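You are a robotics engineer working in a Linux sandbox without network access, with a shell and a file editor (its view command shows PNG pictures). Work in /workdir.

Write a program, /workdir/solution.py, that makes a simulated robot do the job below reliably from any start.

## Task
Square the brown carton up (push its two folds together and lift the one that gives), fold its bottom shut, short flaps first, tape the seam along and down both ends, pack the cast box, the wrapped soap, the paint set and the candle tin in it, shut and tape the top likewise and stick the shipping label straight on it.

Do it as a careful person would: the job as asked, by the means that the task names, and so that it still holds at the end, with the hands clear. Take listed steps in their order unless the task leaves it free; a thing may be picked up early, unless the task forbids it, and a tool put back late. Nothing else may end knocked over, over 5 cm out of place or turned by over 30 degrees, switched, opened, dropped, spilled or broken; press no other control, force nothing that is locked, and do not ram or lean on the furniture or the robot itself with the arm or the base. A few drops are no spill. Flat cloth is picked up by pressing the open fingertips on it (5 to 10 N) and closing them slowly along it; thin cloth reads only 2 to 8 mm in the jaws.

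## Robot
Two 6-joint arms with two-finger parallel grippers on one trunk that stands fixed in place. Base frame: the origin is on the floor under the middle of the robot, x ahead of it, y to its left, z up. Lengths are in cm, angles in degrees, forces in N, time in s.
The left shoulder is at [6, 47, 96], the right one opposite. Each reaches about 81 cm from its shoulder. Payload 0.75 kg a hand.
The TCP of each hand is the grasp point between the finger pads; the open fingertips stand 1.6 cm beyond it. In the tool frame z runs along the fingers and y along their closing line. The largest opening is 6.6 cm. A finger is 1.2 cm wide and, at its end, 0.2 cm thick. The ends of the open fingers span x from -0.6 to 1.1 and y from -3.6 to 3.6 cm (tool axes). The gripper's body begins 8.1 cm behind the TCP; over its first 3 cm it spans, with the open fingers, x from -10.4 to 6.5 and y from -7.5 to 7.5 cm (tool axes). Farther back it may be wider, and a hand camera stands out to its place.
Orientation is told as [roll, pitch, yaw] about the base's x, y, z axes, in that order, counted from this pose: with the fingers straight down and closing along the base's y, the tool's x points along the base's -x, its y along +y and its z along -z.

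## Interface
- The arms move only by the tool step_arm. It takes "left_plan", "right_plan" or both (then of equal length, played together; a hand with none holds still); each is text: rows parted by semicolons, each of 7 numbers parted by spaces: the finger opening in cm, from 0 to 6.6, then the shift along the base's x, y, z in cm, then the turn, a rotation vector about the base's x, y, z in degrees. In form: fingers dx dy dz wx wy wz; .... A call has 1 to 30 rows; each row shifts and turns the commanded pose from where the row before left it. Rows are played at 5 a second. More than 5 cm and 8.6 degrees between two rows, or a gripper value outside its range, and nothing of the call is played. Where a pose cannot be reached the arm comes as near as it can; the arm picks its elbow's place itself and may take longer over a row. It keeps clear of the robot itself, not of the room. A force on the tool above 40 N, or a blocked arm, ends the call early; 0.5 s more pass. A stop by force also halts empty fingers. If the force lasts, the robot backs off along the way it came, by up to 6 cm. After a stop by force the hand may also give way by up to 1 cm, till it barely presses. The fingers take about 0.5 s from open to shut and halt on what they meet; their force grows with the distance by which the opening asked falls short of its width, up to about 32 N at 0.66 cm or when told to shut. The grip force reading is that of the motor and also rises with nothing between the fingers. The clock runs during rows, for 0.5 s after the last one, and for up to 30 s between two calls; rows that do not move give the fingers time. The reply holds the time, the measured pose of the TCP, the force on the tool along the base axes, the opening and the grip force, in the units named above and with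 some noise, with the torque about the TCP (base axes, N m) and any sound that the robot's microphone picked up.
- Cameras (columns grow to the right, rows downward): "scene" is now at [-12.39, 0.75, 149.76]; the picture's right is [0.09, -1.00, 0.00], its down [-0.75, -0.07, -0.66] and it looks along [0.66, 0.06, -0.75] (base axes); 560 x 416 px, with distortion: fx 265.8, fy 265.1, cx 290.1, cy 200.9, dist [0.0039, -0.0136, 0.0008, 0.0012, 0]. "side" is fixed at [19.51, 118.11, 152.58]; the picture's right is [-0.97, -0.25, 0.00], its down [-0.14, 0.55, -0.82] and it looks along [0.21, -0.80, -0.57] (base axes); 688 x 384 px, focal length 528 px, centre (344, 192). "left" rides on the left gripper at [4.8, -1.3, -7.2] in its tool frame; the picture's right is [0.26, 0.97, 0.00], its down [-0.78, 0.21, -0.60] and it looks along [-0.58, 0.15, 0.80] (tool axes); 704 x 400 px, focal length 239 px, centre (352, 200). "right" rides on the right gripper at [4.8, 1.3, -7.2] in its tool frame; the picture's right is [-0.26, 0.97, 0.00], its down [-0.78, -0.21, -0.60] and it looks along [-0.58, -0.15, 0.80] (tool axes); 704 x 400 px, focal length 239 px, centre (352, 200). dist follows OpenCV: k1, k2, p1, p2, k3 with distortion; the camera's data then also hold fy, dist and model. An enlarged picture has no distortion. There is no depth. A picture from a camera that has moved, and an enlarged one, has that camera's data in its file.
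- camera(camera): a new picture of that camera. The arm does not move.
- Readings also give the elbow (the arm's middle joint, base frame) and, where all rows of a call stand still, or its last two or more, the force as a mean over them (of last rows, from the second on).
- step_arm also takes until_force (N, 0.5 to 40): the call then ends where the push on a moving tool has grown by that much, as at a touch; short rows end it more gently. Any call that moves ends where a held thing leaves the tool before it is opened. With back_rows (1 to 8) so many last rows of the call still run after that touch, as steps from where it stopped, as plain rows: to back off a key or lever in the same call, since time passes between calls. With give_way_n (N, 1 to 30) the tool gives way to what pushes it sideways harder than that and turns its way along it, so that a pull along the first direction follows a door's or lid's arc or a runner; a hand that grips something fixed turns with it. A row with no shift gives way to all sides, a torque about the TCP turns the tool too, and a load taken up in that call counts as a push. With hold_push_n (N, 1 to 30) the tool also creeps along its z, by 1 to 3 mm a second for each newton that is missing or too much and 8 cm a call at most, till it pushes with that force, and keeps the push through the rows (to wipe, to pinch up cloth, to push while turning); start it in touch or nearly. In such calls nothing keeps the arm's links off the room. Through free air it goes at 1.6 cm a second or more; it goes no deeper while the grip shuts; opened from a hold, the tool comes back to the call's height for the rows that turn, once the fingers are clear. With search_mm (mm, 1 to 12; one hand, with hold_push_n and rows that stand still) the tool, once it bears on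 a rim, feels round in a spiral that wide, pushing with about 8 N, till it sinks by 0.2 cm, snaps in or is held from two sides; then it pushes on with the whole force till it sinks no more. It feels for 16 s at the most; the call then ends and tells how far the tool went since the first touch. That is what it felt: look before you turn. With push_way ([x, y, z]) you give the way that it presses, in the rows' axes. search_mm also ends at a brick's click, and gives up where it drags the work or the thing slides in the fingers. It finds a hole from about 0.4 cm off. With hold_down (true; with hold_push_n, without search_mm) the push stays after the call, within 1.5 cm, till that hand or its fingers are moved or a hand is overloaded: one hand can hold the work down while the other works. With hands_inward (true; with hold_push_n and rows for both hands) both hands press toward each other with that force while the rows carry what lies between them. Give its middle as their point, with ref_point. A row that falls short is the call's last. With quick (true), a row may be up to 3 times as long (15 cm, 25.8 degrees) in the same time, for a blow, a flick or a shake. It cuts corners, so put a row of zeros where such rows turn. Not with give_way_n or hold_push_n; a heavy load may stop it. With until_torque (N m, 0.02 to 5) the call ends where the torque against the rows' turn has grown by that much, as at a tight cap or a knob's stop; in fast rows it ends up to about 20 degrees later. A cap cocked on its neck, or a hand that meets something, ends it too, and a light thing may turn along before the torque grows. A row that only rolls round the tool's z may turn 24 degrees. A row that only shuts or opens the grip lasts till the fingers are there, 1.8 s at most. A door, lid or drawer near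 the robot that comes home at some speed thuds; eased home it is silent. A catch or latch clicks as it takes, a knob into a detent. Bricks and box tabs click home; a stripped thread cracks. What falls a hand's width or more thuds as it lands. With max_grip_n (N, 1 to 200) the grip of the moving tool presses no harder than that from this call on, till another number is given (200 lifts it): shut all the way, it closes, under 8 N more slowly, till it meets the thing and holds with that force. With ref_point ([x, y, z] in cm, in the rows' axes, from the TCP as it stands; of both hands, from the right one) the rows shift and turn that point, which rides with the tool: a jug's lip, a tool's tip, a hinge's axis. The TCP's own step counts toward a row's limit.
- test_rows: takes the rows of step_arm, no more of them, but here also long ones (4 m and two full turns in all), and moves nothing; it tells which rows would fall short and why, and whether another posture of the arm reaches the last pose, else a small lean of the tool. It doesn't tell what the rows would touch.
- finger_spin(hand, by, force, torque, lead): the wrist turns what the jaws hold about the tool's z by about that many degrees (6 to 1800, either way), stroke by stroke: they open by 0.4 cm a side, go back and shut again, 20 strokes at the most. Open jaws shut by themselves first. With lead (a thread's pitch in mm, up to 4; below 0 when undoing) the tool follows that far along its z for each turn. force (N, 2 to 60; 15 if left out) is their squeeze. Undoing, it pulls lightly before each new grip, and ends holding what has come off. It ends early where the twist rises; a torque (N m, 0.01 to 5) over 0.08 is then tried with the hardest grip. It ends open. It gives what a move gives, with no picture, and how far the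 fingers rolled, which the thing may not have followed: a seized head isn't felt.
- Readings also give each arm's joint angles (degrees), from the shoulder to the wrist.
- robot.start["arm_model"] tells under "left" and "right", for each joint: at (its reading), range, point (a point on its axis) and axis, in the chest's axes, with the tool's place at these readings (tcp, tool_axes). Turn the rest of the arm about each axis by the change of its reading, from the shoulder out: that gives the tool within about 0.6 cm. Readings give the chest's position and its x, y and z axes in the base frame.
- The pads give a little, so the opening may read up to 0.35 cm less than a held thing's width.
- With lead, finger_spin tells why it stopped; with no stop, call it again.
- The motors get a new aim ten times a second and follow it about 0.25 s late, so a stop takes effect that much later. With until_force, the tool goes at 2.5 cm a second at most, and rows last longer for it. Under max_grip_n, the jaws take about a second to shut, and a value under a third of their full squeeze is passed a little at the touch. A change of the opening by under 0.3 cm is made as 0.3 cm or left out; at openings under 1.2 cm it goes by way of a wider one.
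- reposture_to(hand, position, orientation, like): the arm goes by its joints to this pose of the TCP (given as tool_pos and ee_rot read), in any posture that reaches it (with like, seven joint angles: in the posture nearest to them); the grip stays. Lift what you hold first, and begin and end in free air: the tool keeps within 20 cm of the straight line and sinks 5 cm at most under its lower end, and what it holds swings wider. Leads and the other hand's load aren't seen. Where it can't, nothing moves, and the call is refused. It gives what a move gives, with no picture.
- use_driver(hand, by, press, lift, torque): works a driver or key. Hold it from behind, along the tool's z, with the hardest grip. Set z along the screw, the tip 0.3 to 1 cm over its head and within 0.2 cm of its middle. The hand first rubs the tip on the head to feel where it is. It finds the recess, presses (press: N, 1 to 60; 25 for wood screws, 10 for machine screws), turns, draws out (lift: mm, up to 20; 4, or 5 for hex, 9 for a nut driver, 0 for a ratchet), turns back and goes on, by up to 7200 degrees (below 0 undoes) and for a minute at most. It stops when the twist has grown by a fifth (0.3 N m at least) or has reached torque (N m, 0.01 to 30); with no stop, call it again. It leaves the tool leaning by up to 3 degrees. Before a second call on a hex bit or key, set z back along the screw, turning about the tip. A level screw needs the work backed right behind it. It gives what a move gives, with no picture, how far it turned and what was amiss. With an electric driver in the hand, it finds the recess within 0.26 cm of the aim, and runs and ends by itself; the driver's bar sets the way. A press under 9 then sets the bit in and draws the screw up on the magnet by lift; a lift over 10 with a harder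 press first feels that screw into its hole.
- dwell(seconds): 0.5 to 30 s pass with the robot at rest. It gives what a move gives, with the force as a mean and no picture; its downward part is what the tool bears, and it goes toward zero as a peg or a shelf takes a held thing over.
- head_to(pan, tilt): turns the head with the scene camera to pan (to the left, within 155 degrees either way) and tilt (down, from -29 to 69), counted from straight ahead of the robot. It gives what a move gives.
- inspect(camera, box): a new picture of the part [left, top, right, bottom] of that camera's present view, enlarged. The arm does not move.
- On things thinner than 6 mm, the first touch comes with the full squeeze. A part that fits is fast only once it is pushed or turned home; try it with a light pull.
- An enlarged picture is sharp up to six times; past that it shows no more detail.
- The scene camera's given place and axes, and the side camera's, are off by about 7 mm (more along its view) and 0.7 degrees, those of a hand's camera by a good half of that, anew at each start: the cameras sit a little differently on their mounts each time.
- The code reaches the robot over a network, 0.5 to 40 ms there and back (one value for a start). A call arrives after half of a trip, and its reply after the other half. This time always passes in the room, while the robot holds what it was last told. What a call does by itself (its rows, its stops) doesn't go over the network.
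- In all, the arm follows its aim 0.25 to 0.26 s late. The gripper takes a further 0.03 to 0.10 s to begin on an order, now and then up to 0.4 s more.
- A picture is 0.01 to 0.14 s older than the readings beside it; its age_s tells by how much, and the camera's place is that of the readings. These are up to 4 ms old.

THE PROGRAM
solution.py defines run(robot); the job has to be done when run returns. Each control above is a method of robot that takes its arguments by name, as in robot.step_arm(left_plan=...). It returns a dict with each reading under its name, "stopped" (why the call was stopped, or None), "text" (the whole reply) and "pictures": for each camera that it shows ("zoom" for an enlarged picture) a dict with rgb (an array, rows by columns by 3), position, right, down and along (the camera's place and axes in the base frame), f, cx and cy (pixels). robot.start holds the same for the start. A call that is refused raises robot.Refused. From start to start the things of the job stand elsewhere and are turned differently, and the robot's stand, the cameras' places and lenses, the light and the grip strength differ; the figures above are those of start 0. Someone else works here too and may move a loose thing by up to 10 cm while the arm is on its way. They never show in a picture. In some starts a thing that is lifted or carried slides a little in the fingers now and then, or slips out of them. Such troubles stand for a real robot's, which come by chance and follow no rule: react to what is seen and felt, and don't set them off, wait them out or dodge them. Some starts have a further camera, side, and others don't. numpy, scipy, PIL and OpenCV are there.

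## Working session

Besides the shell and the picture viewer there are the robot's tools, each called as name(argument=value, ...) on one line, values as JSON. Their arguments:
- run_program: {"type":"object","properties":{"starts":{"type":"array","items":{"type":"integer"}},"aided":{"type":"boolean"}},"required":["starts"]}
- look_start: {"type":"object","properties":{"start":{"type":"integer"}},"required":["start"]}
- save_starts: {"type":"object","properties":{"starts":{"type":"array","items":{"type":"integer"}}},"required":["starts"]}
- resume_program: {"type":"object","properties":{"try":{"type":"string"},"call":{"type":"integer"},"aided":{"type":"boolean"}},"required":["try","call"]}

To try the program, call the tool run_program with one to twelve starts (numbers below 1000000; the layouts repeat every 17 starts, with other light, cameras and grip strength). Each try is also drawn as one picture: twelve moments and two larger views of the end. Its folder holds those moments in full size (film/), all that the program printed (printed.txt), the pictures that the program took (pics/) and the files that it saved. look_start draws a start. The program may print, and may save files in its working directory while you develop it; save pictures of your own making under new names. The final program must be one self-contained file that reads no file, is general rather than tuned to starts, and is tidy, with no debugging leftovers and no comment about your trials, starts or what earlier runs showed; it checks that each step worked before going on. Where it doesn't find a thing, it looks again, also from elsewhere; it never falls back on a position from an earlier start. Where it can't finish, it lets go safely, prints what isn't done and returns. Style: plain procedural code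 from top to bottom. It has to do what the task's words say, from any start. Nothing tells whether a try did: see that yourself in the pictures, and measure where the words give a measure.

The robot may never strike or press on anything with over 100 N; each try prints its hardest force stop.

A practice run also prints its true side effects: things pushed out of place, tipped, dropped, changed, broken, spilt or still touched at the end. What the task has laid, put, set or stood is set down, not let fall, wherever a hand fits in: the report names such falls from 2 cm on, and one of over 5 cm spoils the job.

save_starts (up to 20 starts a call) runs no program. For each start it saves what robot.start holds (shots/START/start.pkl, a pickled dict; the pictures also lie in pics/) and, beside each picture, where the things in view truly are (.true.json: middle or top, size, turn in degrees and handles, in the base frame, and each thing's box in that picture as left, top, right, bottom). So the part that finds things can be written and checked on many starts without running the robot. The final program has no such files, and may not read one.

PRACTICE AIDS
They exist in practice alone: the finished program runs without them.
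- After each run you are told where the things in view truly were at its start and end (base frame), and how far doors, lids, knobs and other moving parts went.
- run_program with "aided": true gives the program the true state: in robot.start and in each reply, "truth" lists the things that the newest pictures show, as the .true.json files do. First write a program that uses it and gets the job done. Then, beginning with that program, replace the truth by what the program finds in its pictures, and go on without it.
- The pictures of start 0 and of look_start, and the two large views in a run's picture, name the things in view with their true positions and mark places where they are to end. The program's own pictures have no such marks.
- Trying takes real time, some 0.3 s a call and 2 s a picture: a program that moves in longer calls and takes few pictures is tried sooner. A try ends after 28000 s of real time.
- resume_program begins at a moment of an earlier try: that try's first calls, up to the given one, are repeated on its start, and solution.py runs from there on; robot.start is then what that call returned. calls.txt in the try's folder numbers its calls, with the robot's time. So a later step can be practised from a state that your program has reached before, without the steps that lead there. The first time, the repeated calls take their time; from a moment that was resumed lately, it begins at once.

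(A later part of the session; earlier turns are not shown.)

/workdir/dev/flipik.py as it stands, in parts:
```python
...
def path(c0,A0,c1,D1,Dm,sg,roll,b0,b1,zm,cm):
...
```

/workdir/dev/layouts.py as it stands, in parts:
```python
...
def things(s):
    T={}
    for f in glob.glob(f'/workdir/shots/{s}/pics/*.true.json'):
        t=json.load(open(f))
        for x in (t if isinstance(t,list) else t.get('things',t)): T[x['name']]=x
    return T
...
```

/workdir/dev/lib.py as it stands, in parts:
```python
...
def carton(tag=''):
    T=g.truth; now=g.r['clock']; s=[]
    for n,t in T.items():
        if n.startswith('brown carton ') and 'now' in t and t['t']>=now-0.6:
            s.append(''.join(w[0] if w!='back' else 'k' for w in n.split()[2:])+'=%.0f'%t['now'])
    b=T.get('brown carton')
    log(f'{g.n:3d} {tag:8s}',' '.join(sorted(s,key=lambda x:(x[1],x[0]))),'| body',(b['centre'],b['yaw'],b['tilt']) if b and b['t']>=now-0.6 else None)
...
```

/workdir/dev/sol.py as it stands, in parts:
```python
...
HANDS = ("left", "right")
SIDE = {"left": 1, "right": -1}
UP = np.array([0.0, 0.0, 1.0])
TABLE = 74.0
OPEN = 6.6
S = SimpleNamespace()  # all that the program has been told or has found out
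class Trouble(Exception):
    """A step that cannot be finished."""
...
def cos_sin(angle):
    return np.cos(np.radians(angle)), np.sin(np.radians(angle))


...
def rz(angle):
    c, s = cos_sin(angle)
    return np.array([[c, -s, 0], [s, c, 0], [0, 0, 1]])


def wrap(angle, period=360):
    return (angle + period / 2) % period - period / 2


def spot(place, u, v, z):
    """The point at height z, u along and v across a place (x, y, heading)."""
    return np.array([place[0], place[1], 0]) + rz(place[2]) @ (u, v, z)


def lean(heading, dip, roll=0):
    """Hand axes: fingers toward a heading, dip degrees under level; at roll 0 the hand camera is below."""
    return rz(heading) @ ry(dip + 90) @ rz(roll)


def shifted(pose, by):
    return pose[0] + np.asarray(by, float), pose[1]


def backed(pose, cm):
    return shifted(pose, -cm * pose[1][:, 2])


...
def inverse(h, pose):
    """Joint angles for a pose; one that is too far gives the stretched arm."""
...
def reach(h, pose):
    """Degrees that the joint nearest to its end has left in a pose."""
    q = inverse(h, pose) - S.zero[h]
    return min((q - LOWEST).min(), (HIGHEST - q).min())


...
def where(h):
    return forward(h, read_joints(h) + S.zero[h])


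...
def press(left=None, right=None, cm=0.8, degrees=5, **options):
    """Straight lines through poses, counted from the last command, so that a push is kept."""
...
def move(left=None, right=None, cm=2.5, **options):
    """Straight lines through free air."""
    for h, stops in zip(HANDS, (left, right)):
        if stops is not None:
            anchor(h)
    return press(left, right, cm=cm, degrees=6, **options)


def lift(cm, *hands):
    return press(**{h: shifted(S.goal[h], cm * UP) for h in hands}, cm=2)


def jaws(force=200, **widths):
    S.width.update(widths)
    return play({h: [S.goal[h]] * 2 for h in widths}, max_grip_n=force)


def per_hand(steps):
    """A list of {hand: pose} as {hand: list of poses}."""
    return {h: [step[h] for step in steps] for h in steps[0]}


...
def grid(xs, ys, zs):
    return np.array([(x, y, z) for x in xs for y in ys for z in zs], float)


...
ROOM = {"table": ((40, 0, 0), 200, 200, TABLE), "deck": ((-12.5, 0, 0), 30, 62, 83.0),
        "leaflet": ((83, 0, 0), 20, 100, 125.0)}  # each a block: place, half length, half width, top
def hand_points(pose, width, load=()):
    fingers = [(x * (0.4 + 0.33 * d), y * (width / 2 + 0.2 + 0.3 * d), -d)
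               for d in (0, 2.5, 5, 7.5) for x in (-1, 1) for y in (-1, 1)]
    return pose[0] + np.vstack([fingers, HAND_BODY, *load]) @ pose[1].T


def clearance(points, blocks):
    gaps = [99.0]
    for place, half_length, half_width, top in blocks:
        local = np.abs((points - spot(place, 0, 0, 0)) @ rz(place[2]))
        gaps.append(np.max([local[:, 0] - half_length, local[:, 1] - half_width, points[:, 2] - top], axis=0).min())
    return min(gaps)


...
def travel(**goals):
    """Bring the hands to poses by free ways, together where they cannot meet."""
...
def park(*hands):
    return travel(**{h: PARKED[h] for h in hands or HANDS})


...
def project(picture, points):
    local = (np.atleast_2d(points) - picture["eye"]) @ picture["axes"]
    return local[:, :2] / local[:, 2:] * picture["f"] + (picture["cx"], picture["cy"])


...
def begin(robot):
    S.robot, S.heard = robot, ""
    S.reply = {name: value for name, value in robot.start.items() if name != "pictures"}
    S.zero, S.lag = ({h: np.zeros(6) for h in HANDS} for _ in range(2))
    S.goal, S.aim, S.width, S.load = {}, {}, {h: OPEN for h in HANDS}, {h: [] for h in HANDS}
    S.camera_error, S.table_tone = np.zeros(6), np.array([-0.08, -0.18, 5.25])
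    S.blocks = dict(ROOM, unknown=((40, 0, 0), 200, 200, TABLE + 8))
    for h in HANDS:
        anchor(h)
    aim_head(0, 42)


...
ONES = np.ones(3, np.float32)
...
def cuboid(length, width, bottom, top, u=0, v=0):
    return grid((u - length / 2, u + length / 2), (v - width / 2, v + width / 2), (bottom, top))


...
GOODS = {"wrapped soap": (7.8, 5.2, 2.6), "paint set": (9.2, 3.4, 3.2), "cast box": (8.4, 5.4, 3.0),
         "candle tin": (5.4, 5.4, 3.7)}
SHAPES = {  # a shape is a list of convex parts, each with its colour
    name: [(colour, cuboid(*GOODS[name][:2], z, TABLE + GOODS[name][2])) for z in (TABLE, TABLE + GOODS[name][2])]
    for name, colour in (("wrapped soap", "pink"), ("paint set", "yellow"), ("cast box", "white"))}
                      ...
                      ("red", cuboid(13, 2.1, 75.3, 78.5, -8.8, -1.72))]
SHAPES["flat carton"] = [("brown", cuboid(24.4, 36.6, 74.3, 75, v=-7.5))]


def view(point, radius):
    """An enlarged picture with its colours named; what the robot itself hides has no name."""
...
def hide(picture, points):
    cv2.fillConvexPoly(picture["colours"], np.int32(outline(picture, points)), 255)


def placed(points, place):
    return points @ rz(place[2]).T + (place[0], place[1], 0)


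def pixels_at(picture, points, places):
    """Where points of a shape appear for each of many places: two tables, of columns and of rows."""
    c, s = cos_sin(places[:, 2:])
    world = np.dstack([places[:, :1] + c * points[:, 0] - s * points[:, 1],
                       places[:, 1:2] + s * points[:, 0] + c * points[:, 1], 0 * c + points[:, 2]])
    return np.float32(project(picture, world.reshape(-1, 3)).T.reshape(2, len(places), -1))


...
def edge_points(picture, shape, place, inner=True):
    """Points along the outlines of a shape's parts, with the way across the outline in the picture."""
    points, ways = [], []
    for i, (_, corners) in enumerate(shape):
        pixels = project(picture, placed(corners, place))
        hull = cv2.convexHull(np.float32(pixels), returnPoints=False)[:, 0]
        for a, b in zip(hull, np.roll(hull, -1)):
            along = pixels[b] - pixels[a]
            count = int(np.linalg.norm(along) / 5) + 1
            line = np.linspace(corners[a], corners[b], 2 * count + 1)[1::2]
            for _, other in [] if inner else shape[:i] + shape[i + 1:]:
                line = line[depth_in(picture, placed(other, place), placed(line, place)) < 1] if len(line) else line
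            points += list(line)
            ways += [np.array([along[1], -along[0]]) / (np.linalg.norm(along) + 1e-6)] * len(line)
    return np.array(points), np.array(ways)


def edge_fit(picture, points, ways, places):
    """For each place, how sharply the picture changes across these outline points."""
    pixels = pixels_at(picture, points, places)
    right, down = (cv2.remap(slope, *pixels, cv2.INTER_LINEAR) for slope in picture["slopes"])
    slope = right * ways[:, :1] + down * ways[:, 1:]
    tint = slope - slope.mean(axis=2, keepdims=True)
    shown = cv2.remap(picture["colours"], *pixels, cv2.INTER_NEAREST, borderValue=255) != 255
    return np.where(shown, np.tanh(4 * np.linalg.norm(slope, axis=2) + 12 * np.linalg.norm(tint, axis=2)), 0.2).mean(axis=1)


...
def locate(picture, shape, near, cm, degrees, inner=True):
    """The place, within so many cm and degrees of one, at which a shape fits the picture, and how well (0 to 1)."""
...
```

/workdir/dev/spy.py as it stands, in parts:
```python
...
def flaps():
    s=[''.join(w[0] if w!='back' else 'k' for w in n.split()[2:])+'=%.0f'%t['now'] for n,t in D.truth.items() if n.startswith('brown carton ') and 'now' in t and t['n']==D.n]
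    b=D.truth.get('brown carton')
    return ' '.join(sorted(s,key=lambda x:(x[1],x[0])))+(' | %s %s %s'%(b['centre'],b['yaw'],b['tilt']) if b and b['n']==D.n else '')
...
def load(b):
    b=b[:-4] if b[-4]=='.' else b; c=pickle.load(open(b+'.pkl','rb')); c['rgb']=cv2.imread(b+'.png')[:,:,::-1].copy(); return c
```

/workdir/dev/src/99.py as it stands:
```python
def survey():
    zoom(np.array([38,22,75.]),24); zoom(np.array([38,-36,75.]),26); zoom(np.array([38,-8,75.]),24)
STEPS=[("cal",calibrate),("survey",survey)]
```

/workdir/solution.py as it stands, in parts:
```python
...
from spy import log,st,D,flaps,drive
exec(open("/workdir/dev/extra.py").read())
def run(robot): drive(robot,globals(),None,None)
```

```bash
cd /workdir
python3 - <<'E'
s=open('dev/src/40_see.py').read()
s=s.replace('''    c, s = cos_sin(places[:, 2:])
    world = np.dstack([places[:, :1] + c * points[:, 0] - s * points[:, 1],
                       places[:, 1:2] + s * points[:, 0] + c * points[:, 1], 0 * c + points[:, 2]])
    return np.float32(project(picture, world.reshape(-1, 3)).T.reshape(2, len(places), -1))
''','''    u, v, z = points.T
    terms = np.column_stack([*cos_sin(places[:, 2]), places[:, :2], np.ones(len(places))]).astype(np.float32)
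    local = [terms @ np.float32([a[0] * u + a[1] * v, a[1] * u - a[0] * v, a[0] + 0 * u, a[1] + 0 * u,
                                 a[2] * z - a @ picture["eye"]]) for a in picture["axes"].T]
    return [local[i] / local[2] * np.float32(picture["f"]) + np.float32(picture[c]) for i, c in enumerate(("cx", "cy"))]
''')
s=s.replace('''    tint = slope - slope.mean(axis=2, keepdims=True)
''','''    tint = slope - (slope @ ONES)[..., None] / 3
''').replace('''    return np.where(shown, np.tanh(4 * np.linalg.norm(slope, axis=2) + 12 * np.linalg.norm(tint, axis=2)), 0.2).mean(axis=1)''','''    return np.where(shown, np.tanh(4 * np.sqrt(slope**2 @ ONES) + 12 * np.sqrt(tint**2 @ ONES)), 0.2).mean(axis=1)''')
s=s.replace("return np.array(points), np.array(ways)","return np.array(points), np.float32(ways)")
s=s.replace('''SHAPES["flat carton"] = [("brown", cuboid(24.4, 36.6, 74.3, 75, v=-7.5))]
''','''SHAPES["flat carton"] = [("brown", np.vstack([cuboid(24.4, 21.6, 74.3, 74.3), cuboid(23.8, 14.4, 74.5, 74.5, v=3.5),
                                              cuboid(24.4, 21.6, 75.2, 75.2, v=-15)]))]
FOOTPRINTS = {name: [(0, 0, *size)] for name, size in GOODS.items()}  # u, v, length, width, height
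FOOTPRINTS["feeder"] = [(0, 0, 12, 11.8, 7.5), (-6, 0, 4.6, 7.6, 7.5)]
FOOTPRINTS["tape gun"] = [(3.8, 0.75, 10.4, 10.4, 5.8), (-8.8, -1.72, 13, 2.4, 4.6), (11.5, -3.5, 7.6, 5.6, 5.6)]
''')
s+='''def look_over_table():
    """Find the near edge of the table and the foot of the leaflet's board."""
    picture = view((50, -8, TABLE), 36)
    xs = np.arange(20, 90, 0.5)
    pixels = pixels_at(picture, grid((0,), np.arange(-42, 30, 0.5), (TABLE,)), grid(xs, (0,), (0,)))
    bare = cv2.remap(picture["bare"], *pixels, cv2.INTER_NEAREST).mean(axis=1)
    board = np.isin(cv2.remap(picture["colours"], *pixels, cv2.INTER_NEAREST), (1, 2)).mean(axis=1)
    edge = xs[np.argmax(bare > 0.08)]
    foot = xs[np.argmax((board > 0.3) & (xs > edge + 30) | (xs == xs[-1]))] - 1
    S.blocks["leaflet"] = ((foot + 20, 0, 0), 20, 100, 104.0)
    S.table_x = (edge if edge > 24 else 18, foot)
    log('table', S.table_x)  #dev


def note(name, place):
    S.places[name] = place
    for i, (u, v, length, width, height) in enumerate(FOOTPRINTS[name]):
        S.blocks[name, i] = ((*spot(place, u, v, 0)[:2], place[2]), length / 2, width / 2, TABLE + height)


def forget(name):
    S.places.pop(name, None)
    S.blocks = {key: block for key, block in S.blocks.items() if key[0] != name}


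LYING = {"feeder": (1, 0, 60), "tape gun": (-1, 30, 60), "paint set": (-1, 0, 90), "candle tin": (1, 0, 0),
         "wrapped soap": (1, 0, 90), "cast box": (1, 0, 90)}  # side of the table, usual heading and its range


def survey(side):
    """Find all that lies on one side of the table; tells what is missing."""
    middle, missing = np.mean(S.table_x), []
    picture = view((middle + 1, 30 * side - 6, TABLE + 2), 27)
    table = cv2.convexHull(cv2.findNonZero(picture["bare"]))
    for name, (on_side, heading, degrees) in LYING.items():
        if on_side == side and name not in S.taken:
            if name == "cast box":
                picture["colours"][cv2.fillConvexPoly(0 * picture["bare"], table, 1) == 0] = 255
                hide(picture, grid((S.table_x[1], 95), (-60, 60), (TABLE,)))
            place, fit = locate(picture, SHAPES[name], (middle, 30 * side - 6, heading), 30, degrees)
            log('  saw', name, place, round(float(fit), 2), true_error(name, place))  #dev
            if fit < 0.55:
                missing.append(name)
                continue
            note(name, place)
            for _, corners in SHAPES[name]:
                hide(picture, placed(corners, place))
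    return missing


def survey_again(side):
    """Survey a side, and where something is missing once more with the hands parked."""
    missing = survey(side)
    if missing:
        park()
        missing = survey(side)
    if set(missing) - set(S.places):
        raise Trouble("I do not find the " + ", ".join(missing))


'''
open('dev/src/40_see.py','w').write(s)
s=open('dev/src/20_camera.py').read()
s=s.replace("    S.robot, S.heard = robot, \"\"\n","    S.robot, S.heard, S.places, S.taken = robot, \"\", {}, set()\n")
open('dev/src/20_camera.py','w').write(s)
open('dev/extra.py','w').write('''
TN={'feeder':'label feeder','tape gun':'red tape gun','flat carton':'brown carton'}
def true_error(name,p):
    t=D.truth.get(TN.get(name,name))
    if not t or t['n']!=D.n: return ''
    return 'err %s'%np.r_[p[:2]-t['centre'][:2],wrap(p[2]-t['yaw']-90*(name in('feeder','flat carton')),180)*(name!='candle tin')]
def true_carton(p=None):
    T=D.truth; b=T.get('brown carton'); t=T.get('brown carton inside')
    if not b or not t or b['n']!=D.n: return None
    f=np.array(b['centre'],float); n=rz(b['yaw']+90)[:2,0]; n=n*np.sign(n@(np.array(t['top'][:2])-f[:2]))
    c=np.r_[f[:2]+7.65*n,180+wrap(b['yaw'],180)]
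    return c if p is None else np.r_[p[:2]-c[:2],wrap(p[2]-c[2],180)]
''')
open('dev/src/50_plan.py','w').write('''# ---------------------------------------------------------------- choosing where to work
def slack(steps, least=-99):
    """The least room (cm) that hands in these steps, each {hand: pose}, leave to things and to the ends of reach."""
    blocks, room = [block for key, block in S.blocks.items() if key not in ("table", "carton")], 99
    for step in steps:
        for h, pose in step.items():
            room = min(room, reach(h, pose) / 4)
            if room > least:
                room = min(room, clearance(hand_points(pose, OPEN, S.load[h]), blocks))
            if room <= least:
                return room
    return room


def floor_room(points, places):
    """The least room (cm) around points of the carton in these places."""
    blocks = [block for key, block in S.blocks.items() if key not in ("table", "carton", "deck")]
    points = np.vstack([placed(points, place) for place in places])
    high = points[points[:, 2] > TABLE + 2]
    return min(clearance(points, blocks), clearance(high, [ROOM["deck"]]) - 1 if len(high) else 99)


def sheet(length, width, zs, v=0):
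    return grid(np.linspace(-length / 2, length / 2, 9), v + np.linspace(-width / 2, width / 2, int(width / 2.6) + 2), zs)


def choose(options, room_of, enough=2.0):
    """Of (cost, option) pairs the cheapest one with enough room, or else a cheap one with much."""
    best, best_worth = None, -99
    for cost, option in sorted(options, key=lambda pair: pair[0]):
        if enough - cost <= best_worth:
            break
        worth = min(room_of(option, best_worth + cost), enough) - cost
        if worth > best_worth:
            best, best_worth, room = option, worth, worth + cost
    log('  chose', best, 'room %.1f' % room)  #dev
    return best, room


def least_of(least, *rooms):
    """The least value of some functions, but no more of them called than it takes to fall under a bound."""
    room = 99
    for measure in rooms:
        room = min(room, measure())
        if room <= least:
            break
    return room


def places_near(place, headings):
    """Places all over the middle of the table, with a cost for the way there."""
    spots = grid(np.arange(S.table_x[0] + 9, min(S.table_x[1] - 8, 52), 1.5), np.arange(-24, 14, 1.5), headings)
    return [(0.03 * np.hypot(*(p - place)[:2]) + 0.004 * abs(p[2] - place[2]), p) for p in spots]


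''')
open('dev/src/60_square.py','w').write('''# ---------------------------------------------------------------- squaring the carton up
HALF_LENGTH, HALF_WIDTH, HALF_HEIGHT, FLAP = 11.1, 7.65, 4.8, 7.4
FLAT = sheet(24.4, 37.2, (TABLE + 0.5,), v=-7.5)
TUBE = sheet(24.4, 22.6, (TABLE + 0.5, TABLE + 8))


def see_flat_carton():
    picture = view((np.mean(S.table_x), -9, TABLE), 28)
    hide(picture, grid((0, S.table_x[0]), (-70, 70), (TABLE,)))
    place, fit = locate(picture, SHAPES["flat carton"], (np.mean(S.table_x) - 4, -3, 10), 20, 42)
    log('  flat', place, round(float(fit), 2), true_error('flat carton', place))  #dev
    if fit < 0.7:
        raise Trouble("I do not find the flat carton")
    S.carton = place
    S.blocks["carton"] = ((*spot(place, 0, -7.5, 0)[:2], place[2]), 12.2, 18.6, TABLE + 1.3)


def folds(place, angle, left_dip, slide=0, gap=0, radius=13.7):
    """The left fingers at the left fold, the right ones under the wall that has risen by an angle."""
    c, s = cos_sin(angle)
    return {"left": (spot(place, 0, 11.2 + gap - slide, TABLE + 0.15), lean(place[2] - 90, left_dip)),
            "right": (spot(place, 0, -11.3 - slide - radius * c - 2.4 * gap, TABLE + 0.1 + radius * s),
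                      lean(place[2] + 90, 47))}


def side_flaps(place, tipped, out=0):
    """The hands on the tube's two near side flaps, with the tube tipped toward standing."""
    c, s = cos_sin(tipped)
    z = TABLE + 21.2 * s + 11.5 * c + 2.5 * np.sin(np.radians(2 * tipped)) ** 0.5 if tipped < 89 else TABLE + 21.2
    R = lean(place[2], 32 + tipped)
    return {h: backed((spot(place, 3.85 * s - 9 * c, HALF_LENGTH * SIDE[h], z), R), out) for h in HANDS}


def dragging(place, h):
    return {h: (spot(place, 0, -7.5 + 12 * SIDE[h], TABLE + 0.2), lean(place[2] + 45 * SIDE[h], 90))}


def plan_squaring():
    """Where to drag the flat carton, and how far to slide it while it rises."""
    def room_of(option, least):
        place, slide = option
        tube = np.r_[spot(place, 0, 1.5 - slide, 0)[:2], place[2]]
        way = np.linspace(S.carton, place, 5)[1:]
        return least_of(least, lambda: place[0] - S.table_x[0] - 8, lambda: floor_room(TUBE, [tube]) + 0.5,
                        lambda: floor_room(FLAT, way) + 1.5,
                        lambda: slack([folds(place, 0, 68, gap=1), folds(place, 90, 39, slide),
                                       folds(place, 150, 45, slide), side_flaps(tube, 0)], least),
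                        lambda: floor_room(np.array([(u, 14.5 + d, TABLE + d) for u in (-12, -6, 0, 6, 12)
                                                     for d in (0.5, 3, 6)]), [tube - (0, 0, 0)]) + 1.5,
                        lambda: max(slack([dragging(p, h) for p in (S.carton, place)]) for h in HANDS) + 1)

    places = [(0, S.carton)] + [(cost + 0.3, place) for cost, place in places_near(S.carton, (S.carton[2],))]
    return choose([(cost + 0.02 * slide, (place, slide)) for cost, place in places for slide in (0, 4, 8, 12)], room_of, 1.5)[0]


def drag_flat_carton(place):
    h = max(HANDS, key=lambda h: slack([dragging(p, h) for p in (S.carton, place)]))
    start, end = dragging(S.carton, h)[h], dragging(place, h)[h]
    travel(**{h: shifted(start, 6 * UP)})
    move(**{h: shifted(start, 1.5 * UP)})
    press(**{h: [start, end]}, cm=1.2)
    st('dragged', h)  #dev
    lift(6, h)
    park(h)


def tube_shape(angle):
    c, s = cos_sin(angle)
    return [("brown", np.vstack([cuboid(24.4, 22.4, TABLE, TABLE), cuboid(24.4, 22.4, *[TABLE + 15.4 * s] * 2, v=-15.2 * c)]))]


def see_tube(near):
    """Find the lying tube; tells the angle at which its side walls stand."""
    picture = view(spot(near, 0, 0, TABLE + 7), 25)
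    hide(picture, grid((0, S.table_x[0]), (-70, 70), (TABLE,)))
    fits = []
    for angle in (2, 30, 55, 70, 80, 90, 100):
        place, fit = locate(picture, tube_shape(angle), near, 7, 12)
        fits.append((fit + 2 * edge_fit(picture, *edge_points(picture, tube_shape(angle), place), place[None])[0], angle, place))
    _, angle, S.carton = max(fits, key=lambda fit: fit[0])
    log('  tube', angle, S.carton, true_error('flat carton', S.carton), np.array([f[0] for f in fits]), flaps())  #dev
    S.blocks["carton"] = (S.carton, 12.3, 11.4 + abs(15.2 * cos_sin(angle)[0]), TABLE + 15.6)
    return angle


def raise_walls(place, slide):
    """Push the folds together, lift the right one and fold the walls well past upright, as they spring back."""
    start = folds(place, 0, 68, gap=1)
    travel(**{h: shifted(start[h], 7 * UP) for h in HANDS})
    move(**{h: shifted(start[h], 1.0 * UP) for h in HANDS})
    press(**per_hand([start, folds(place, 0, 68)]), cm=0.4)
    st('in')  #dev
    press(**per_hand([folds(place, angle, 68) for angle in range(5, 81, 5)]), cm=0.8)
    press(**per_hand([folds(place, 80, 68, slide), folds(place, 80, 39, slide)]
                     + [folds(place, angle, 39, slide) for angle in range(85, 116, 5)]), cm=0.9)
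    st('115')  #dev
    left = S.goal["left"]
    move(left=[shifted(left, rz(place[2]) @ way) for way in ((0, 2.5, 2), (0, 8, 9), (0, 13, 20))], cm=1.8)
    press(right=[folds(place, angle, 39, slide, radius=13.4)["right"] for angle in range(120, 151, 5)], cm=0.8)
    st('150', 'right')  #dev
    press(right=[folds(place, angle, 39, slide, radius=15.2)["right"] for angle in range(145, 79, -5)], cm=1.4)
    move(right=shifted(S.goal["right"], rz(place[2]) @ (0, -6, 5)))
    S.blocks["carton"] = (np.r_[spot(place, 0, 1.5 - slide, 0)[:2], place[2]], 12.3, 13, TABLE + 15.6)
    park()


def square_up():
    for _ in range(4):
        see_flat_carton()
        place, slide = plan_squaring()
        if np.hypot(*(place - S.carton)[:2]) > 1.2:
            drag_flat_carton(place)
            continue
        raise_walls(S.carton, slide)
        if see_tube(S.blocks["carton"][0]) >= 70:
            return
    raise Trouble("the carton does not square up")


def plan_standing():
    def room_of(place, least):
        steps = [side_flaps(S.carton + (place - S.carton) * t, 90 * t) for t in (1, 0.5)]
        return least_of(least, lambda: slack(steps, least), lambda: place[0] - S.table_x[0] - 9,
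                        lambda: floor_room(sheet(15.6, 22.6, (TABLE + 0.5, TABLE + 8)), [place]))

    return choose(places_near(S.carton, (0, 10, 20, 30)), room_of, 1.5)[0]


def stand_on_end():
    """Take the tube by two flaps and stand it up, the bottom end on top."""
    place = plan_standing()
    S.width.update(left=4.5, right=4.5)
    travel(**{h: shifted(pose, 6 * UP) for h, pose in side_flaps(S.carton, 0, out=6.5).items()})
    move(**per_hand([side_flaps(S.carton, 0, out=6), side_flaps(S.carton, 0)]), cm=1.5)
    jaws(force=14, left=0, right=0)
    st('gripped')  #dev
    steps = [side_flaps(S.carton + (place - S.carton) * t, 88 * t) for t in np.linspace(0, 1, 21)[1:]]
    steps = [{h: shifted(pose, 2 * min(1, i / 8) * UP) for h, pose in step.items()} for i, step in enumerate(steps)]
    press(**per_hand(steps), cm=1.6, degrees=4.6)
    press(**side_flaps(place, 90), cm=0.6)
    st('stood')  #dev
    jaws(left=3.5, right=3.5)
    move(**{h: (S.goal[h][0] + 7 * UP, lean(place[2], 100)) for h in HANDS})
    S.carton = place + (0, 0, 90)
    S.blocks["carton"] = (S.carton, 11.5, 8, TABLE + 24.6)
    park()


''')
open('dev/src/99.py','w').write('''def look_around():
    del S.blocks["unknown"]
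    look_over_table()
    for side in (1, -1):
        survey_again(side)


STEPS = [("cal", calibrate), ("look", look_around), ("square", square_up), ("stand", stand_on_end)]
''')
E
./build; cat > dev/world.py <<'E'
"""true layouts for offline planning"""
import sys,pickle,glob,time; sys.path.insert(0,'/workdir/dev')
import sol; from sol import *; from spy import load
np.set_printoptions(precision=1,suppress=True,linewidth=190)
N={'feeder':'label feeder','tape gun':'red tape gun'}
def truths():
    try: return pickle.load(open('/workdir/dev/truths.pkl','rb'))
    except OSError: pass
    from layouts import things
    T={s:dict(things(s)) for s in range(17)}
    for f in glob.glob('/workdir/runs/06[34]_*/my/*survey*.pkl'): T[int(f.split('start')[1].split('/')[0])%17].update(pickle.load(open(f,'rb'))['truth'])
    pickle.dump(T,open('/workdir/dev/truths.pkl','wb')); return T
def setup(s):
    T=truths()[s]; S.zero={h:np.zeros(6) for h in HANDS}; S.load={h:[] for h in HANDS}; S.places={}; S.taken=set(); S.blocks=dict(ROOM); S.width={h:OPEN for h in HANDS}
    for n in LYING:
        t=T.get(N.get(n,n))
        if t: note(n,np.r_[t['centre'][:2],t['yaw']+90*(n=='feeder')])
        else: print('no',n)
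    foot=T['leaflet']['centre'][0]-10.5 if 'leaflet' in T else 62+14*(s==0); S.table_x=(32 if s==0 else 18,foot); S.blocks['leaflet']=((foot+20,0,0),20,100,104.)
    t=T['brown carton']; S.carton=np.r_[t['centre'][:2],t['yaw']+90]
_c=sol.choose; ROOMS=[]
def ch(*a):
    r=_c(*a); ROOMS.append(r[1]); return r
sol.choose=ch
E
cat > /tmp/p1.py <<'E'
import sys; sys.path.insert(0,'/workdir/dev')
from world import *
for s in range(17):
    setup(s); t0=time.time(); c0=S.carton; p,sl=plan_squaring(); S.carton=np.r_[spot(p,0,1.5-sl,0)[:2],p[2]]; q=plan_standing(); print(s,c0,'->',p,sl,'stand',q,np.array(ROOMS[-2:]),S.table_x,'%.1fs'%(time.time()-t0))
E
python3 /tmp/p1.py
```

```text
0 [42.9 10.  12. ] -> [42.5 12.  12. ] 12 stand [44.   1.5 10. ] [ 1.4 -3.7] (32, 76) 0.6s
1 [ 32.7 -12.4  29. ] -> [37.5 -6.  29. ] 0 stand [33. -6. 10.] [-0.7  1.5] (18, 62) 1.9s
2 [ 36.4   4.  -12. ] -> [ 36.    1.5 -12. ] 4 stand [34.5  0.   0. ] [0.4 1.5] (18, 62) 1.4s
3 [ 39.5 -15.3  26. ] -> [ 36. -12.  26.] 0 stand [ 31.5 -10.5  20. ] [-1.4  1.5] (18, 63.2) 1.8s
4 [40.8  8.   0. ] -> [31.5  3.   0. ] 4 stand [31.5  0.   0. ] [0.6 1.5] (18, 62) 1.3s
5 [35.5 -2.5  0. ] -> [34.5  0.   0. ] 8 stand [33. -6. 10.] [1.2 1.5] (18, 62.400000000000006) 1.0s
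6 [35.5 -2.5  0. ] -> [ 31.5 -10.5   0. ] 8 stand [ 31.5 -12.   20. ] [0.6 1.5] (18, 62) 1.7s
7 [31.8 -5.5 -4. ] -> [42.  -4.5 -4. ] 8 stand [33. -6. 10.] [1.5 1.5] (18, 64.5) 0.9s
8 [36.1 -4.5 -7. ] -> [36.  -1.5 -7. ] 8 stand [33. -6. 10.] [1.1 1.5] (18, 62) 1.3s
9 [32.2 -0.5 12. ] -> [32.2 -0.5 12. ] 12 stand [ 31.5 -10.5  20. ] [1.  1.5] (18, 63.900000000000006) 0.6s
10 [ 29.  -16.5  22. ] -> [ 37.5 -10.5  22. ] 4 stand [ 30. -12.  20.] [-0.4  0.3] (18, 58.599999999999994) 3.2s
11 [36.7  6.3  4. ] -> [37.5 10.5  4. ] 8 stand [34.5  0.   0. ] [1.5 1.5] (18, 62) 0.6s
12 [35.4 -4.7 20. ] -> [36.  -1.5 20. ] 12 stand [ 31.5 -12.   20. ] [0.7 1.5] (18, 62) 2.0s
13 [35.5 -2.5  0. ] -> [34.5  0.   0. ] 8 stand [33. -6. 10.] [1.3 1.5] (18, 62.400000000000006) 0.9s
14 [31.1  1.4  1. ] -> [31.5  0.   1. ] 12 stand [ 31.5 -10.5  20. ] [1.3 1.5] (18, 63.5) 0.9s
15 [ 35.5 -12.5   0. ] -> [ 33. -12.   0.] 12 stand [28.5 -9.  10. ] [1.  0.3] (18, 62.400000000000006) 2.4s
no feeder
no tape gun
16 [35.8  2.5 26. ] -> [37.5 -1.5 26. ] 8 stand [33. -6. 10.] [1.1 1.5] (18, 62) 1.0s
```

```bash
cd /workdir && cat >> dev/world.py <<'E'
def why(steps,tag=''):
    for i,st in enumerate(steps):
        for h,pose in st.items():
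            pts=hand_points(pose,OPEN,S.load[h]); c={k:clearance(pts,[b]) for k,b in S.blocks.items() if k not in('table','carton')}; k=min(c,key=c.get)
            q=inverse(h,pose); r=reach(h,pose)
            if c[k]<1.5 or r<6: print('    ',tag,i,h,'reach %.0f'%r,q.round(0) if r<6 else '',k,'%.1f'%c[k])
def whyf(points,places,tag=''):
    P=np.vstack([placed(points,p) for p in places]); c={k:clearance(P,[b]) for k,b in S.blocks.items() if k not in('table','carton')}; print('    ',tag,{k:round(float(v),1) for k,v in c.items() if v<2})
E
cat > /tmp/p1.py <<'E'
import sys; sys.path.insert(0,'/workdir/dev')
from world import *
for s in (0,1,2,3,4,6,10,12,15):
    setup(s); t0=time.time(); c0=S.carton; p,sl=plan_squaring(); S.carton=tube=np.r_[spot(p,0,1.5-sl,0)[:2],p[2]]; q=plan_standing(); print(s,c0,'->',p,sl,'stand',q,np.array(ROOMS[-2:]),S.table_x,'%.1fs'%(time.time()-t0))
    why([folds(p,0,68,gap=1),folds(p,90,39,sl),folds(p,150,45,sl),side_flaps(tube,0),side_flaps(q,90)]); whyf(FLAT,np.linspace(c0,p,5)[1:],'flat'); whyf(TUBE,[tube],'tube')
E
python3 /tmp/p1.py
```

```text
0 [42.9 10.  12. ] -> [42.5 12.  12. ] 12 stand [44.   1.5 10. ] [ 1.4 -3.7] (32, 76) 0.6s
      0 left reach 15  ('wrapped soap', 0) 1.4
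      4 left reach -15 [ 32.  63.  11.  27. 128.  54.] leaflet 12.3
      4 right reach -15 [ 36.  65.  11.  18. 132.  35.] leaflet 8.5
     flat {}
     tube {}
1 [ 32.7 -12.4  29. ] -> [37.5 -6.  29. ] 0 stand [33. -6. 10.] [-0.7  1.5] (18, 62) 1.4s
      0 left reach 8  ('cast box', 0) 1.0
      0 right reach 15  leaflet -0.7
      1 left reach -3 [  58.   38.  121.  175.   30. -178.] ('cast box', 0) -0.5
      2 left reach -1 [  58.   36.  118.  174.   20. -176.] ('cast box', 0) -0.5
     flat {'deck': 0.3, 'leaflet': 1.2}
     tube {('cast box', 0): 1.6}
2 [ 36.4   4.  -12. ] -> [ 36.    1.5 -12. ] 4 stand [34.5  0.   0. ] [0.4 1.5] (18, 62) 1.0s
      0 left reach 27  ('feeder', 0) 0.6
      0 right reach 4 [  19.   28.  146.  115.   40. -171.] ('paint set', 0) 0.4
      1 left reach 25  ('feeder', 0) 0.6
      2 left reach 27  ('feeder', 0) 0.7
     flat {'deck': 1.1}
     tube {}
3 [ 39.5 -15.3  26. ] -> [ 36. -12.  26.] 0 stand [ 31.5 -10.5  20. ] [-1.4  1.5] (18, 63.2) 1.4s
      0 left reach 15  ('feeder', 0) 0.8
      0 right reach 20  ('tape gun', 0) -0.2
      1 left reach -3 [  62.   42.  111.  177.   23. -178.] ('wrapped soap', 0) -1.4
      2 left reach -1 [  62.   40.  108.  175.   13. -176.] ('wrapped soap', 0) -0.2
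      3 left reach 3 [ 90.  67.  32. -53. 106. 112.] deck 2.1
     flat {('feeder', 0): -0.5}
     tube {'deck': 1.9, ('feeder', 0): -1.3}
4 [40.8  8.   0. ] -> [31.5  3.   0. ] 4 stand [31.5  0.   0. ] [0.6 1.5] (18, 62) 1.2s
      0 left reach 13  ('cast box', 0) 1.0
      0 right reach 15  ('paint set', 0) 0.6
      1 left reach 18  ('wrapped soap', 0) 0.7
     flat {'deck': 1.8, ('feeder', 0): 1.3, ('tape gun', 0): -0.1, ('paint set', 0): -0.8, ('cast box', 0): 1.7}
     tube {'deck': 1.8}
6 [35.5 -2.5  0. ] -> [ 31.5 -10.5   0. ] 8 stand [ 31.5 -12.   20. ] [0.6 1.5] (18, 62) 1.6s
      0 right reach 11  ('tape gun', 1) 0.6
     flat {'deck': 1.8, ('tape gun', 0): 0.2, ('paint set', 0): -0.8}
     tube {'deck': 1.8}
10 [ 29.  -16.5  22. ] -> [ 37.5 -10.5  22. ] 4 stand [ 30. -12.  20.] [-0.4  0.3] (18, 58.599999999999994) 2.6s
      0 left reach 15  ('wrapped soap', 0) -0.4
      0 right reach 22  ('tape gun', 0) 0.0
      1 left reach 9  ('wrapped soap', 0) 0.0
      2 left reach -0 [  58.   44.   98.  134.   10. -141.] ('wrapped soap', 0) 0.1
      3 left reach 2 [ 87.  68.  30. -55. 101. 107.] deck 2.1
     flat {'deck': -1.8, 'leaflet': 0.0, ('feeder', 1): 0.6, ('wrapped soap', 0): 1.6}
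     tube {}
12 [35.4 -4.7 20. ] -> [36.  -1.5 20. ] 12 stand [ 31.5 -12.   20. ] [0.7 1.5] (18, 62) 1.7s
      0 left reach 6 [ 52.  31. 114.  26.  16. -42.] ('cast box', 0) 0.8
      0 right reach 25  ('tape gun', 0) 0.8
      2 left reach 3 [  54.   44.   99.  122.   13. -134.] ('cast box', 0) 2.2
     flat {('wrapped soap', 0): -0.5}
     tube {}
15 [ 35.5 -12.5   0. ] -> [ 33. -12.   0.] 12 stand [28.5 -9.  10. ] [1.  0.3] (18, 62.400000000000006) 2.4s
      0 left reach 23  ('cast box', 0) 1.0
      0 right reach 15  ('tape gun', 0) 1.0
     flat {}
     tube {}
```

```bash
cd /workdir && python3 - <<'E'
s=open('dev/src/60_square.py').read()
a=s.index('def folds'); b=s.index('def drag_flat_carton')
s=s[:a]+'''def across(place, v):
    return np.r_[spot(place, 0, v, 0)[:2], place[2]]


def folds(place, angle, left_dip, gap=0, radius=13.7):
    """The left fingers at the left fold, the right ones under the wall that has risen by an angle."""
    c, s = cos_sin(angle)
    return {"left": (spot(place, 0, 11.2 + gap, TABLE + 0.15), lean(min(place[2] - 90, -92), left_dip)),
            "right": (spot(place, 0, -11.3 - radius * c - 2.4 * gap, TABLE + 0.1 + radius * s), lean(place[2] + 90, 47))}


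def side_flaps(place, dip, tipped, out=0):
    """The hands on the tube's two near side flaps, with the tube tipped toward standing."""
    c, s = cos_sin(tipped)
    z = TABLE + 21.2 * s + 12 * c
    return {h: backed((spot(place, 4.35 * s - 9 * c, HALF_LENGTH * SIDE[h], z), lean(place[2], dip + tipped)), out)
            for h in HANDS}


def dragging(place, h):
    return {h: (spot(place, 0, -7.5 + 12 * SIDE[h], TABLE + 0.2), lean(place[2] + 45 * SIDE[h], 90))}


def plan_squaring():
    """Where to drag the flat carton, and where to steer it while its walls rise."""
    def room_of(option, least):
        flat, tube = option
        end = across(tube, 1.5)
        return least_of(least, lambda: flat[0] - S.table_x[0] - 8, lambda: floor_room(TUBE, [tube, end]) + 0.5,
                        lambda: floor_room(FLAT, np.linspace(S.carton, flat, 5)[1:]) + 1,
                        lambda: clearance(placed(FLAT, flat), [ROOM["deck"]]) - 1,
                        lambda: floor_room(OVERHANG, [end]) + 1,
                        lambda: slack([folds(flat, 0, 68, gap=1), folds(tube, 90, 39), folds(tube, 90, 54),
                                       {"right": folds(tube, 150, 0)["right"]}], least, left=0),
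                        lambda: slack([side_flaps(end, 32, 0)], least),
                        lambda: max(slack([dragging(p, h) for p in (S.carton, flat)]) for h in HANDS) + 1)

    flats = [(0, S.carton)] + [(cost + 0.5, place) for cost, place in places_near(S.carton, (S.carton[2],))]
    steers = [(0.015 * slide + 0.008 * abs(by), slide, by) for slide in (0, 4, 8, 12) for by in {0, round(5 - S.carton[2])}]
    return choose([(cost + more, (flat, across(flat, -slide) + (0, 0, by))) for cost, flat in flats
                   for more, slide, by in steers], room_of, 1.2)[0]


'''+s[b:]
s=s.replace('''TUBE = sheet(24.4, 22.6, (TABLE + 0.5, TABLE + 8))
''','''TUBE = sheet(24.4, 22.6, (TABLE + 0.5, TABLE + 8))
OVERHANG = np.array([(u, 11.3 + d, TABLE + d) for u in np.linspace(-12, 12, 7) for d in (2, 4, 7)])
''')
a=s.index('def raise_walls')
s=s[:a]+'''def raise_walls(flat, tube):
    """Push the folds together, lift the right one and fold the walls well past upright, as they spring back."""
    start = folds(flat, 0, 68, gap=1)
    jaws(left=0, right=OPEN)
    travel(**{h: shifted(start[h], 7 * UP) for h in HANDS})
    move(**{h: shifted(start[h], 1.0 * UP) for h in HANDS})
    press(**per_hand([start, folds(flat, 0, 68)]), cm=0.4)
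    st('in')  #dev
    press(**per_hand([folds(flat, angle, 68) for angle in range(5, 76, 5)]), cm=0.8)
    press(**per_hand([folds(place, 75, 68) for place in np.linspace(flat, tube, 4)[1:]] + [folds(tube, 80, 39)]
                     + [folds(tube, angle, 39) for angle in range(85, 116, 5)]), cm=0.9, degrees=4)
    st('115')  #dev
    left = S.goal["left"]
    move(left=[shifted(backed(left, cm), up * UP) for cm, up in ((3, 0.5), (9, 3), (14, 12))], cm=1.8)
    press(right=[folds(tube, angle, 0, radius=13.4)["right"] for angle in range(120, 151, 5)], cm=0.8)
    st('150', 'right')  #dev
    press(right=[folds(tube, angle, 0, radius=15.2)["right"] for angle in range(145, 79, -5)], cm=1.4)
    move(right=shifted(S.goal["right"], rz(tube[2]) @ (0, -6, 5)))
    S.blocks["carton"] = (across(tube, 1.5), 12.3, 13, TABLE + 15.6)
    park()


def square_up():
    for _ in range(5):
        see_flat_carton()
        flat, tube = plan_squaring()
        if np.hypot(*(flat - S.carton)[:2]) > 1.2:
            drag_flat_carton(flat)
        else:
            raise_walls(S.carton, tube)
            if see_tube(across(tube, 1.5)) >= 70:
                return
    raise Trouble("the carton does not square up")


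def plan_standing():
    def room_of(option, least):
        place, dip = option
        steps = [side_flaps(S.carton + (place - S.carton) * t, dip, 90 * t) for t in (1, 0, 0.5)]
        return least_of(least, lambda: place[0] - S.table_x[0] - 8.5, lambda: slack(steps, least),
                        lambda: floor_room(sheet(15.6, 22.6, (TABLE + 0.5, TABLE + 8)), [place]))

    return choose([(cost + 0.005 * (32 - dip), (place, dip)) for cost, place in places_near(S.carton, (0, 10, 20, 30))
                   for dip in (32, 20, 8)], room_of, 1.5)[0]


def stand_on_end():
    """Take the tube by two flaps and stand it up, the bottom end on top."""
    place, dip = plan_standing()
    S.width.update(left=4.5, right=4.5)
    travel(**{h: shifted(pose, 6 * UP) for h, pose in side_flaps(S.carton, dip, 0, out=6.5).items()})
    move(**per_hand([{h: shifted(pose, 1.5 * UP) for h, pose in side_flaps(S.carton, dip, 0, out=5.5).items()},
                     side_flaps(S.carton, dip, 0)]), cm=1.5)
    jaws(force=14, left=0, right=0)
    st('gripped')  #dev
    steps = [{h: shifted(pose, min(2.5, 12 * t) * UP) for h, pose in side_flaps(S.carton + (place - S.carton) * t, dip, 90 * t).items()}
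             for t in np.linspace(0, 1, 21)[1:]]
    press(**per_hand(steps), cm=1.6, degrees=4.8)
    press(**side_flaps(place, dip, 90), cm=0.6)
    st('stood')  #dev
    jaws(left=3.5, right=3.5)
    move(**{h: (S.goal[h][0] + 7 * UP, lean(place[2], min(100, dip + 80))) for h in HANDS})
    S.carton = place + (0, 0, 90)
    S.blocks["carton"] = (S.carton, 11.5, 8, TABLE + 24.6)
    park()


'''
open('dev/src/60_square.py','w').write(s)
s=open('dev/src/50_plan.py').read()
s=s.replace('def slack(steps, least=-99):','def slack(steps, least=-99, **widths):').replace('hand_points(pose, OPEN, S.load[h])','hand_points(pose, widths.get(h, OPEN), S.load[h])')
open('dev/src/50_plan.py','w').write(s)
s=open('dev/src/40_see.py').read()
s=s.replace('''    pixels = pixels_at(picture, grid((0,), np.arange(-42, 30, 0.5), (TABLE,)), grid(xs, (0,), (0,)))
''','''    ys = np.arange(-50, 30, 0.5)
    pixels = pixels_at(picture, grid((0,), ys, (TABLE,)), grid(xs, (0,), (0,)))
''').replace('''(1, 2)).mean(axis=1)
''','''(1, 2))
''').replace('''    foot = xs[np.argmax((board > 0.3) & (xs > edge + 30) | (xs == xs[-1]))] - 1
    S.blocks["leaflet"] = ((foot + 20, 0, 0), 20, 100, 104.0)
''','''    row = np.argmax((board.mean(axis=1) > 0.3) & (xs > edge + 30) | (xs == xs[-1]))
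    foot, middle = xs[row] - 1, np.median(ys[board[row:row + 4].any(axis=0)]) if board[row].any() else 0
    S.blocks["leaflet"] = ((foot + 20, middle, 0), 20, 25, 104.0)
''').replace("log('table', S.table_x)","log('table', S.table_x, middle, D.truth.get('leaflet', {}).get('centre'))")
open('dev/src/40_see.py','w').write(s)
s=open('dev/world.py').read()
s=s.replace("S.blocks['leaflet']=((foot+20,0,0),20,100,104.)","S.blocks['leaflet']=((foot+20,T['leaflet']['centre'][1] if 'leaflet' in T else T['brown carton']['centre'][1]-5,0),20,25,104.)")
s=s.replace("def setup(s):\n    T=truths()[s];","def setup(s):\n    T=truths()[s]\n    if s==16: T={'label feeder':dict(centre=[52,28],yaw=-90),'red tape gun':dict(centre=[48,-42],yaw=30),**T}\n    pass;")
open('dev/world.py','w').write(s)
E
./build; cat > /tmp/p1.py <<'E'
import sys; sys.path.insert(0,'/workdir/dev')
from world import *
for s in range(17):
    setup(s); t0=time.time(); c0=S.carton; p,t=plan_squaring(); S.carton=tube=across(t,1.5); q,dip=plan_standing(); print(s,c0,'->',p if p is not c0 else '',t,'stand',q,dip,np.array(ROOMS[-2:]),'%.1fs'%(time.time()-t0))
    if min(ROOMS[-2:])<.5: why([folds(p,0,68,gap=1),folds(t,90,39),folds(t,90,54),side_flaps(tube,32,0),side_flaps(q,dip,90)]); whyf(FLAT,np.linspace(c0,p,5)[1:],'flat'); whyf(TUBE,[tube],'tube')
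E
python3 /tmp/p1.py
```

```text
0 [42.9 10.  12. ] ->  [44.6  2.2  5. ] stand [41.  0.  0.] 8 [1.  0.5] 1.2s
1 [ 32.7 -12.4  29. ] -> [37.5 -4.5 29. ] [39.4 -8.  29. ] stand [33. -6. 10.] 32 [0.3 1.5] 2.9s
      0 left reach 17  ('cast box', 0) -1.0
      0 right reach 14  leaflet 0.3
      1 left reach 26  ('cast box', 0) -0.5
      2 left reach 16  ('cast box', 0) 0.1
     flat {'deck': 0.3, 'leaflet': 1.2}
     tube {}
2 [ 36.4   4.  -12. ] ->  [ 34.7  -3.8 -12. ] stand [33.  -1.5  0. ] 32 [-0.1  1.5] 2.2s
      0 left reach 27  ('feeder', 1) -0.2
      0 right reach 6  ('paint set', 0) 0.4
      1 left reach 25  ('feeder', 0) 0.9
     flat {'deck': 1.5}
     tube {}
3 [ 39.5 -15.3  26. ] -> [ 36. -12.  26.] [ 41.3 -22.8   5. ] stand [31.5 -7.5 10. ] 32 [-0.2  0.1] 7.2s
      0 left reach 22  ('feeder', 0) 1.4
      0 right reach 20  ('tape gun', 0) -0.2
      1 left reach 7  ('feeder', 0) -0.2
      2 left reach 4 [ 53.  66.  45.  32.  44. -58.] ('feeder', 0) 0.9
      3 left reach 0 [ 83.  70.  27. -58.  85.  94.] deck 2.6
     flat {('feeder', 0): -0.5}
     tube {}
4 [40.8  8.   0. ] -> [31.5  3.   0. ] [31.5 -1.   0. ] stand [31.5  0.   0. ] 32 [0.2 1.5] 3.1s
      0 left reach 14  ('cast box', 0) 1.0
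      0 right reach 15  ('paint set', 0) 0.6
      1 left reach 19  ('wrapped soap', 0) 0.7
     flat {'deck': 1.8, ('feeder', 0): 1.3, ('tape gun', 0): -0.1, ('paint set', 0): -0.8, ('cast box', 0): 1.7}
     tube {'deck': 1.8}
5 [35.5 -2.5  0. ] -> [34.5  0.   0. ] [34.5 -8.   0. ] stand [33. -6. 10.] 32 [1.2 1.5] 0.4s
6 [35.5 -2.5  0. ] ->  [ 35.5 -10.5   0. ] stand [33. -6. 10.] 32 [0.  1.5] 3.2s
      0 left reach 20  ('cast box', 0) -0.9
      0 right reach 20  ('tape gun', 0) 0.1
      1 left reach 25  ('cast box', 0) 0.0
      2 left reach 18  ('cast box', 0) 1.2
     flat {('cast box', 0): 1.0}
     tube {}
7 [31.8 -5.5 -4. ] -> [42. -6. -4.] [ 41.7 -10.   -4. ] stand [33. -6. 10.] 32 [1.2 1.5] 1.3s
8 [36.1 -4.5 -7. ] ->  [36.1 -4.5 -7. ] stand [31.5 -3.   0. ] 32 [0.4 1.5] 0.5s
      0 right reach 11  ('paint set', 0) 0.4
      1 left reach 26  ('feeder', 1) 0.6
     flat {('tape gun', 0): 0.9}
     tube {('wrapped soap', 0): 1.9}
9 [32.2 -0.5 12. ] -> [34.5  0.  12. ] [35.3 -3.9 12. ] stand [33.  -1.5  0. ] 32 [0.5 1.5] 3.5s
      0 left reach 15  ('cast box', 0) 1.2
      0 right reach 33  ('tape gun', 0) 0.5
      1 left reach 26  ('wrapped soap', 0) 0.5
      2 left reach 16  ('wrapped soap', 0) 1.4
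     flat {'deck': 1.0, ('wrapped soap', 0): -0.5}
     tube {('wrapped soap', 0): 1.7}
10 [ 29.  -16.5  22. ] -> [ 34.5 -10.5  22. ] [ 39.  -21.6   5. ] stand [ 28.5 -10.5  10. ] 32 [ 0.5 -0.1] 6.2s
      0 left reach 20  ('wrapped soap', 0) -0.6
      0 right reach 26  ('tape gun', 0) 0.7
      1 left reach 11  ('wrapped soap', 0) 0.7
     flat {'deck': -2.6, ('wrapped soap', 0): 0.9}
     tube {}
11 [36.7  6.3  4. ] -> [34.5  6.   4. ] [35.1 -2.   4. ] stand [33.  0.  0.] 32 [1.2 1.5] 0.5s
12 [35.4 -4.7 20. ] -> [36.  -1.5 20. ] [ 40.1 -12.8  20. ] stand [ 31.5 -12.   20. ] 32 [0.5 1.5] 3.5s
13 [35.5 -2.5  0. ] -> [34.5  0.   0. ] [34.5 -8.   0. ] stand [33. -6. 10.] 32 [1.2 1.5] 0.5s
14 [31.1  1.4  1. ] -> [33.  0.  1.] [ 33.2 -12.    1. ] stand [ 31.5 -10.5  20. ] 32 [1.  1.5] 1.5s
15 [ 35.5 -12.5   0. ] -> [ 33.  -10.5   0. ] [ 33.  -22.5   0. ] stand [30. -9. 10.] 32 [1.1 1.3] 2.6s
16 [35.8  2.5 26. ] -> [37.5  6.  26. ] [42.8 -4.8 26. ] stand [33. -6. 10.] 32 [0.9 1.5] 2.5s
```

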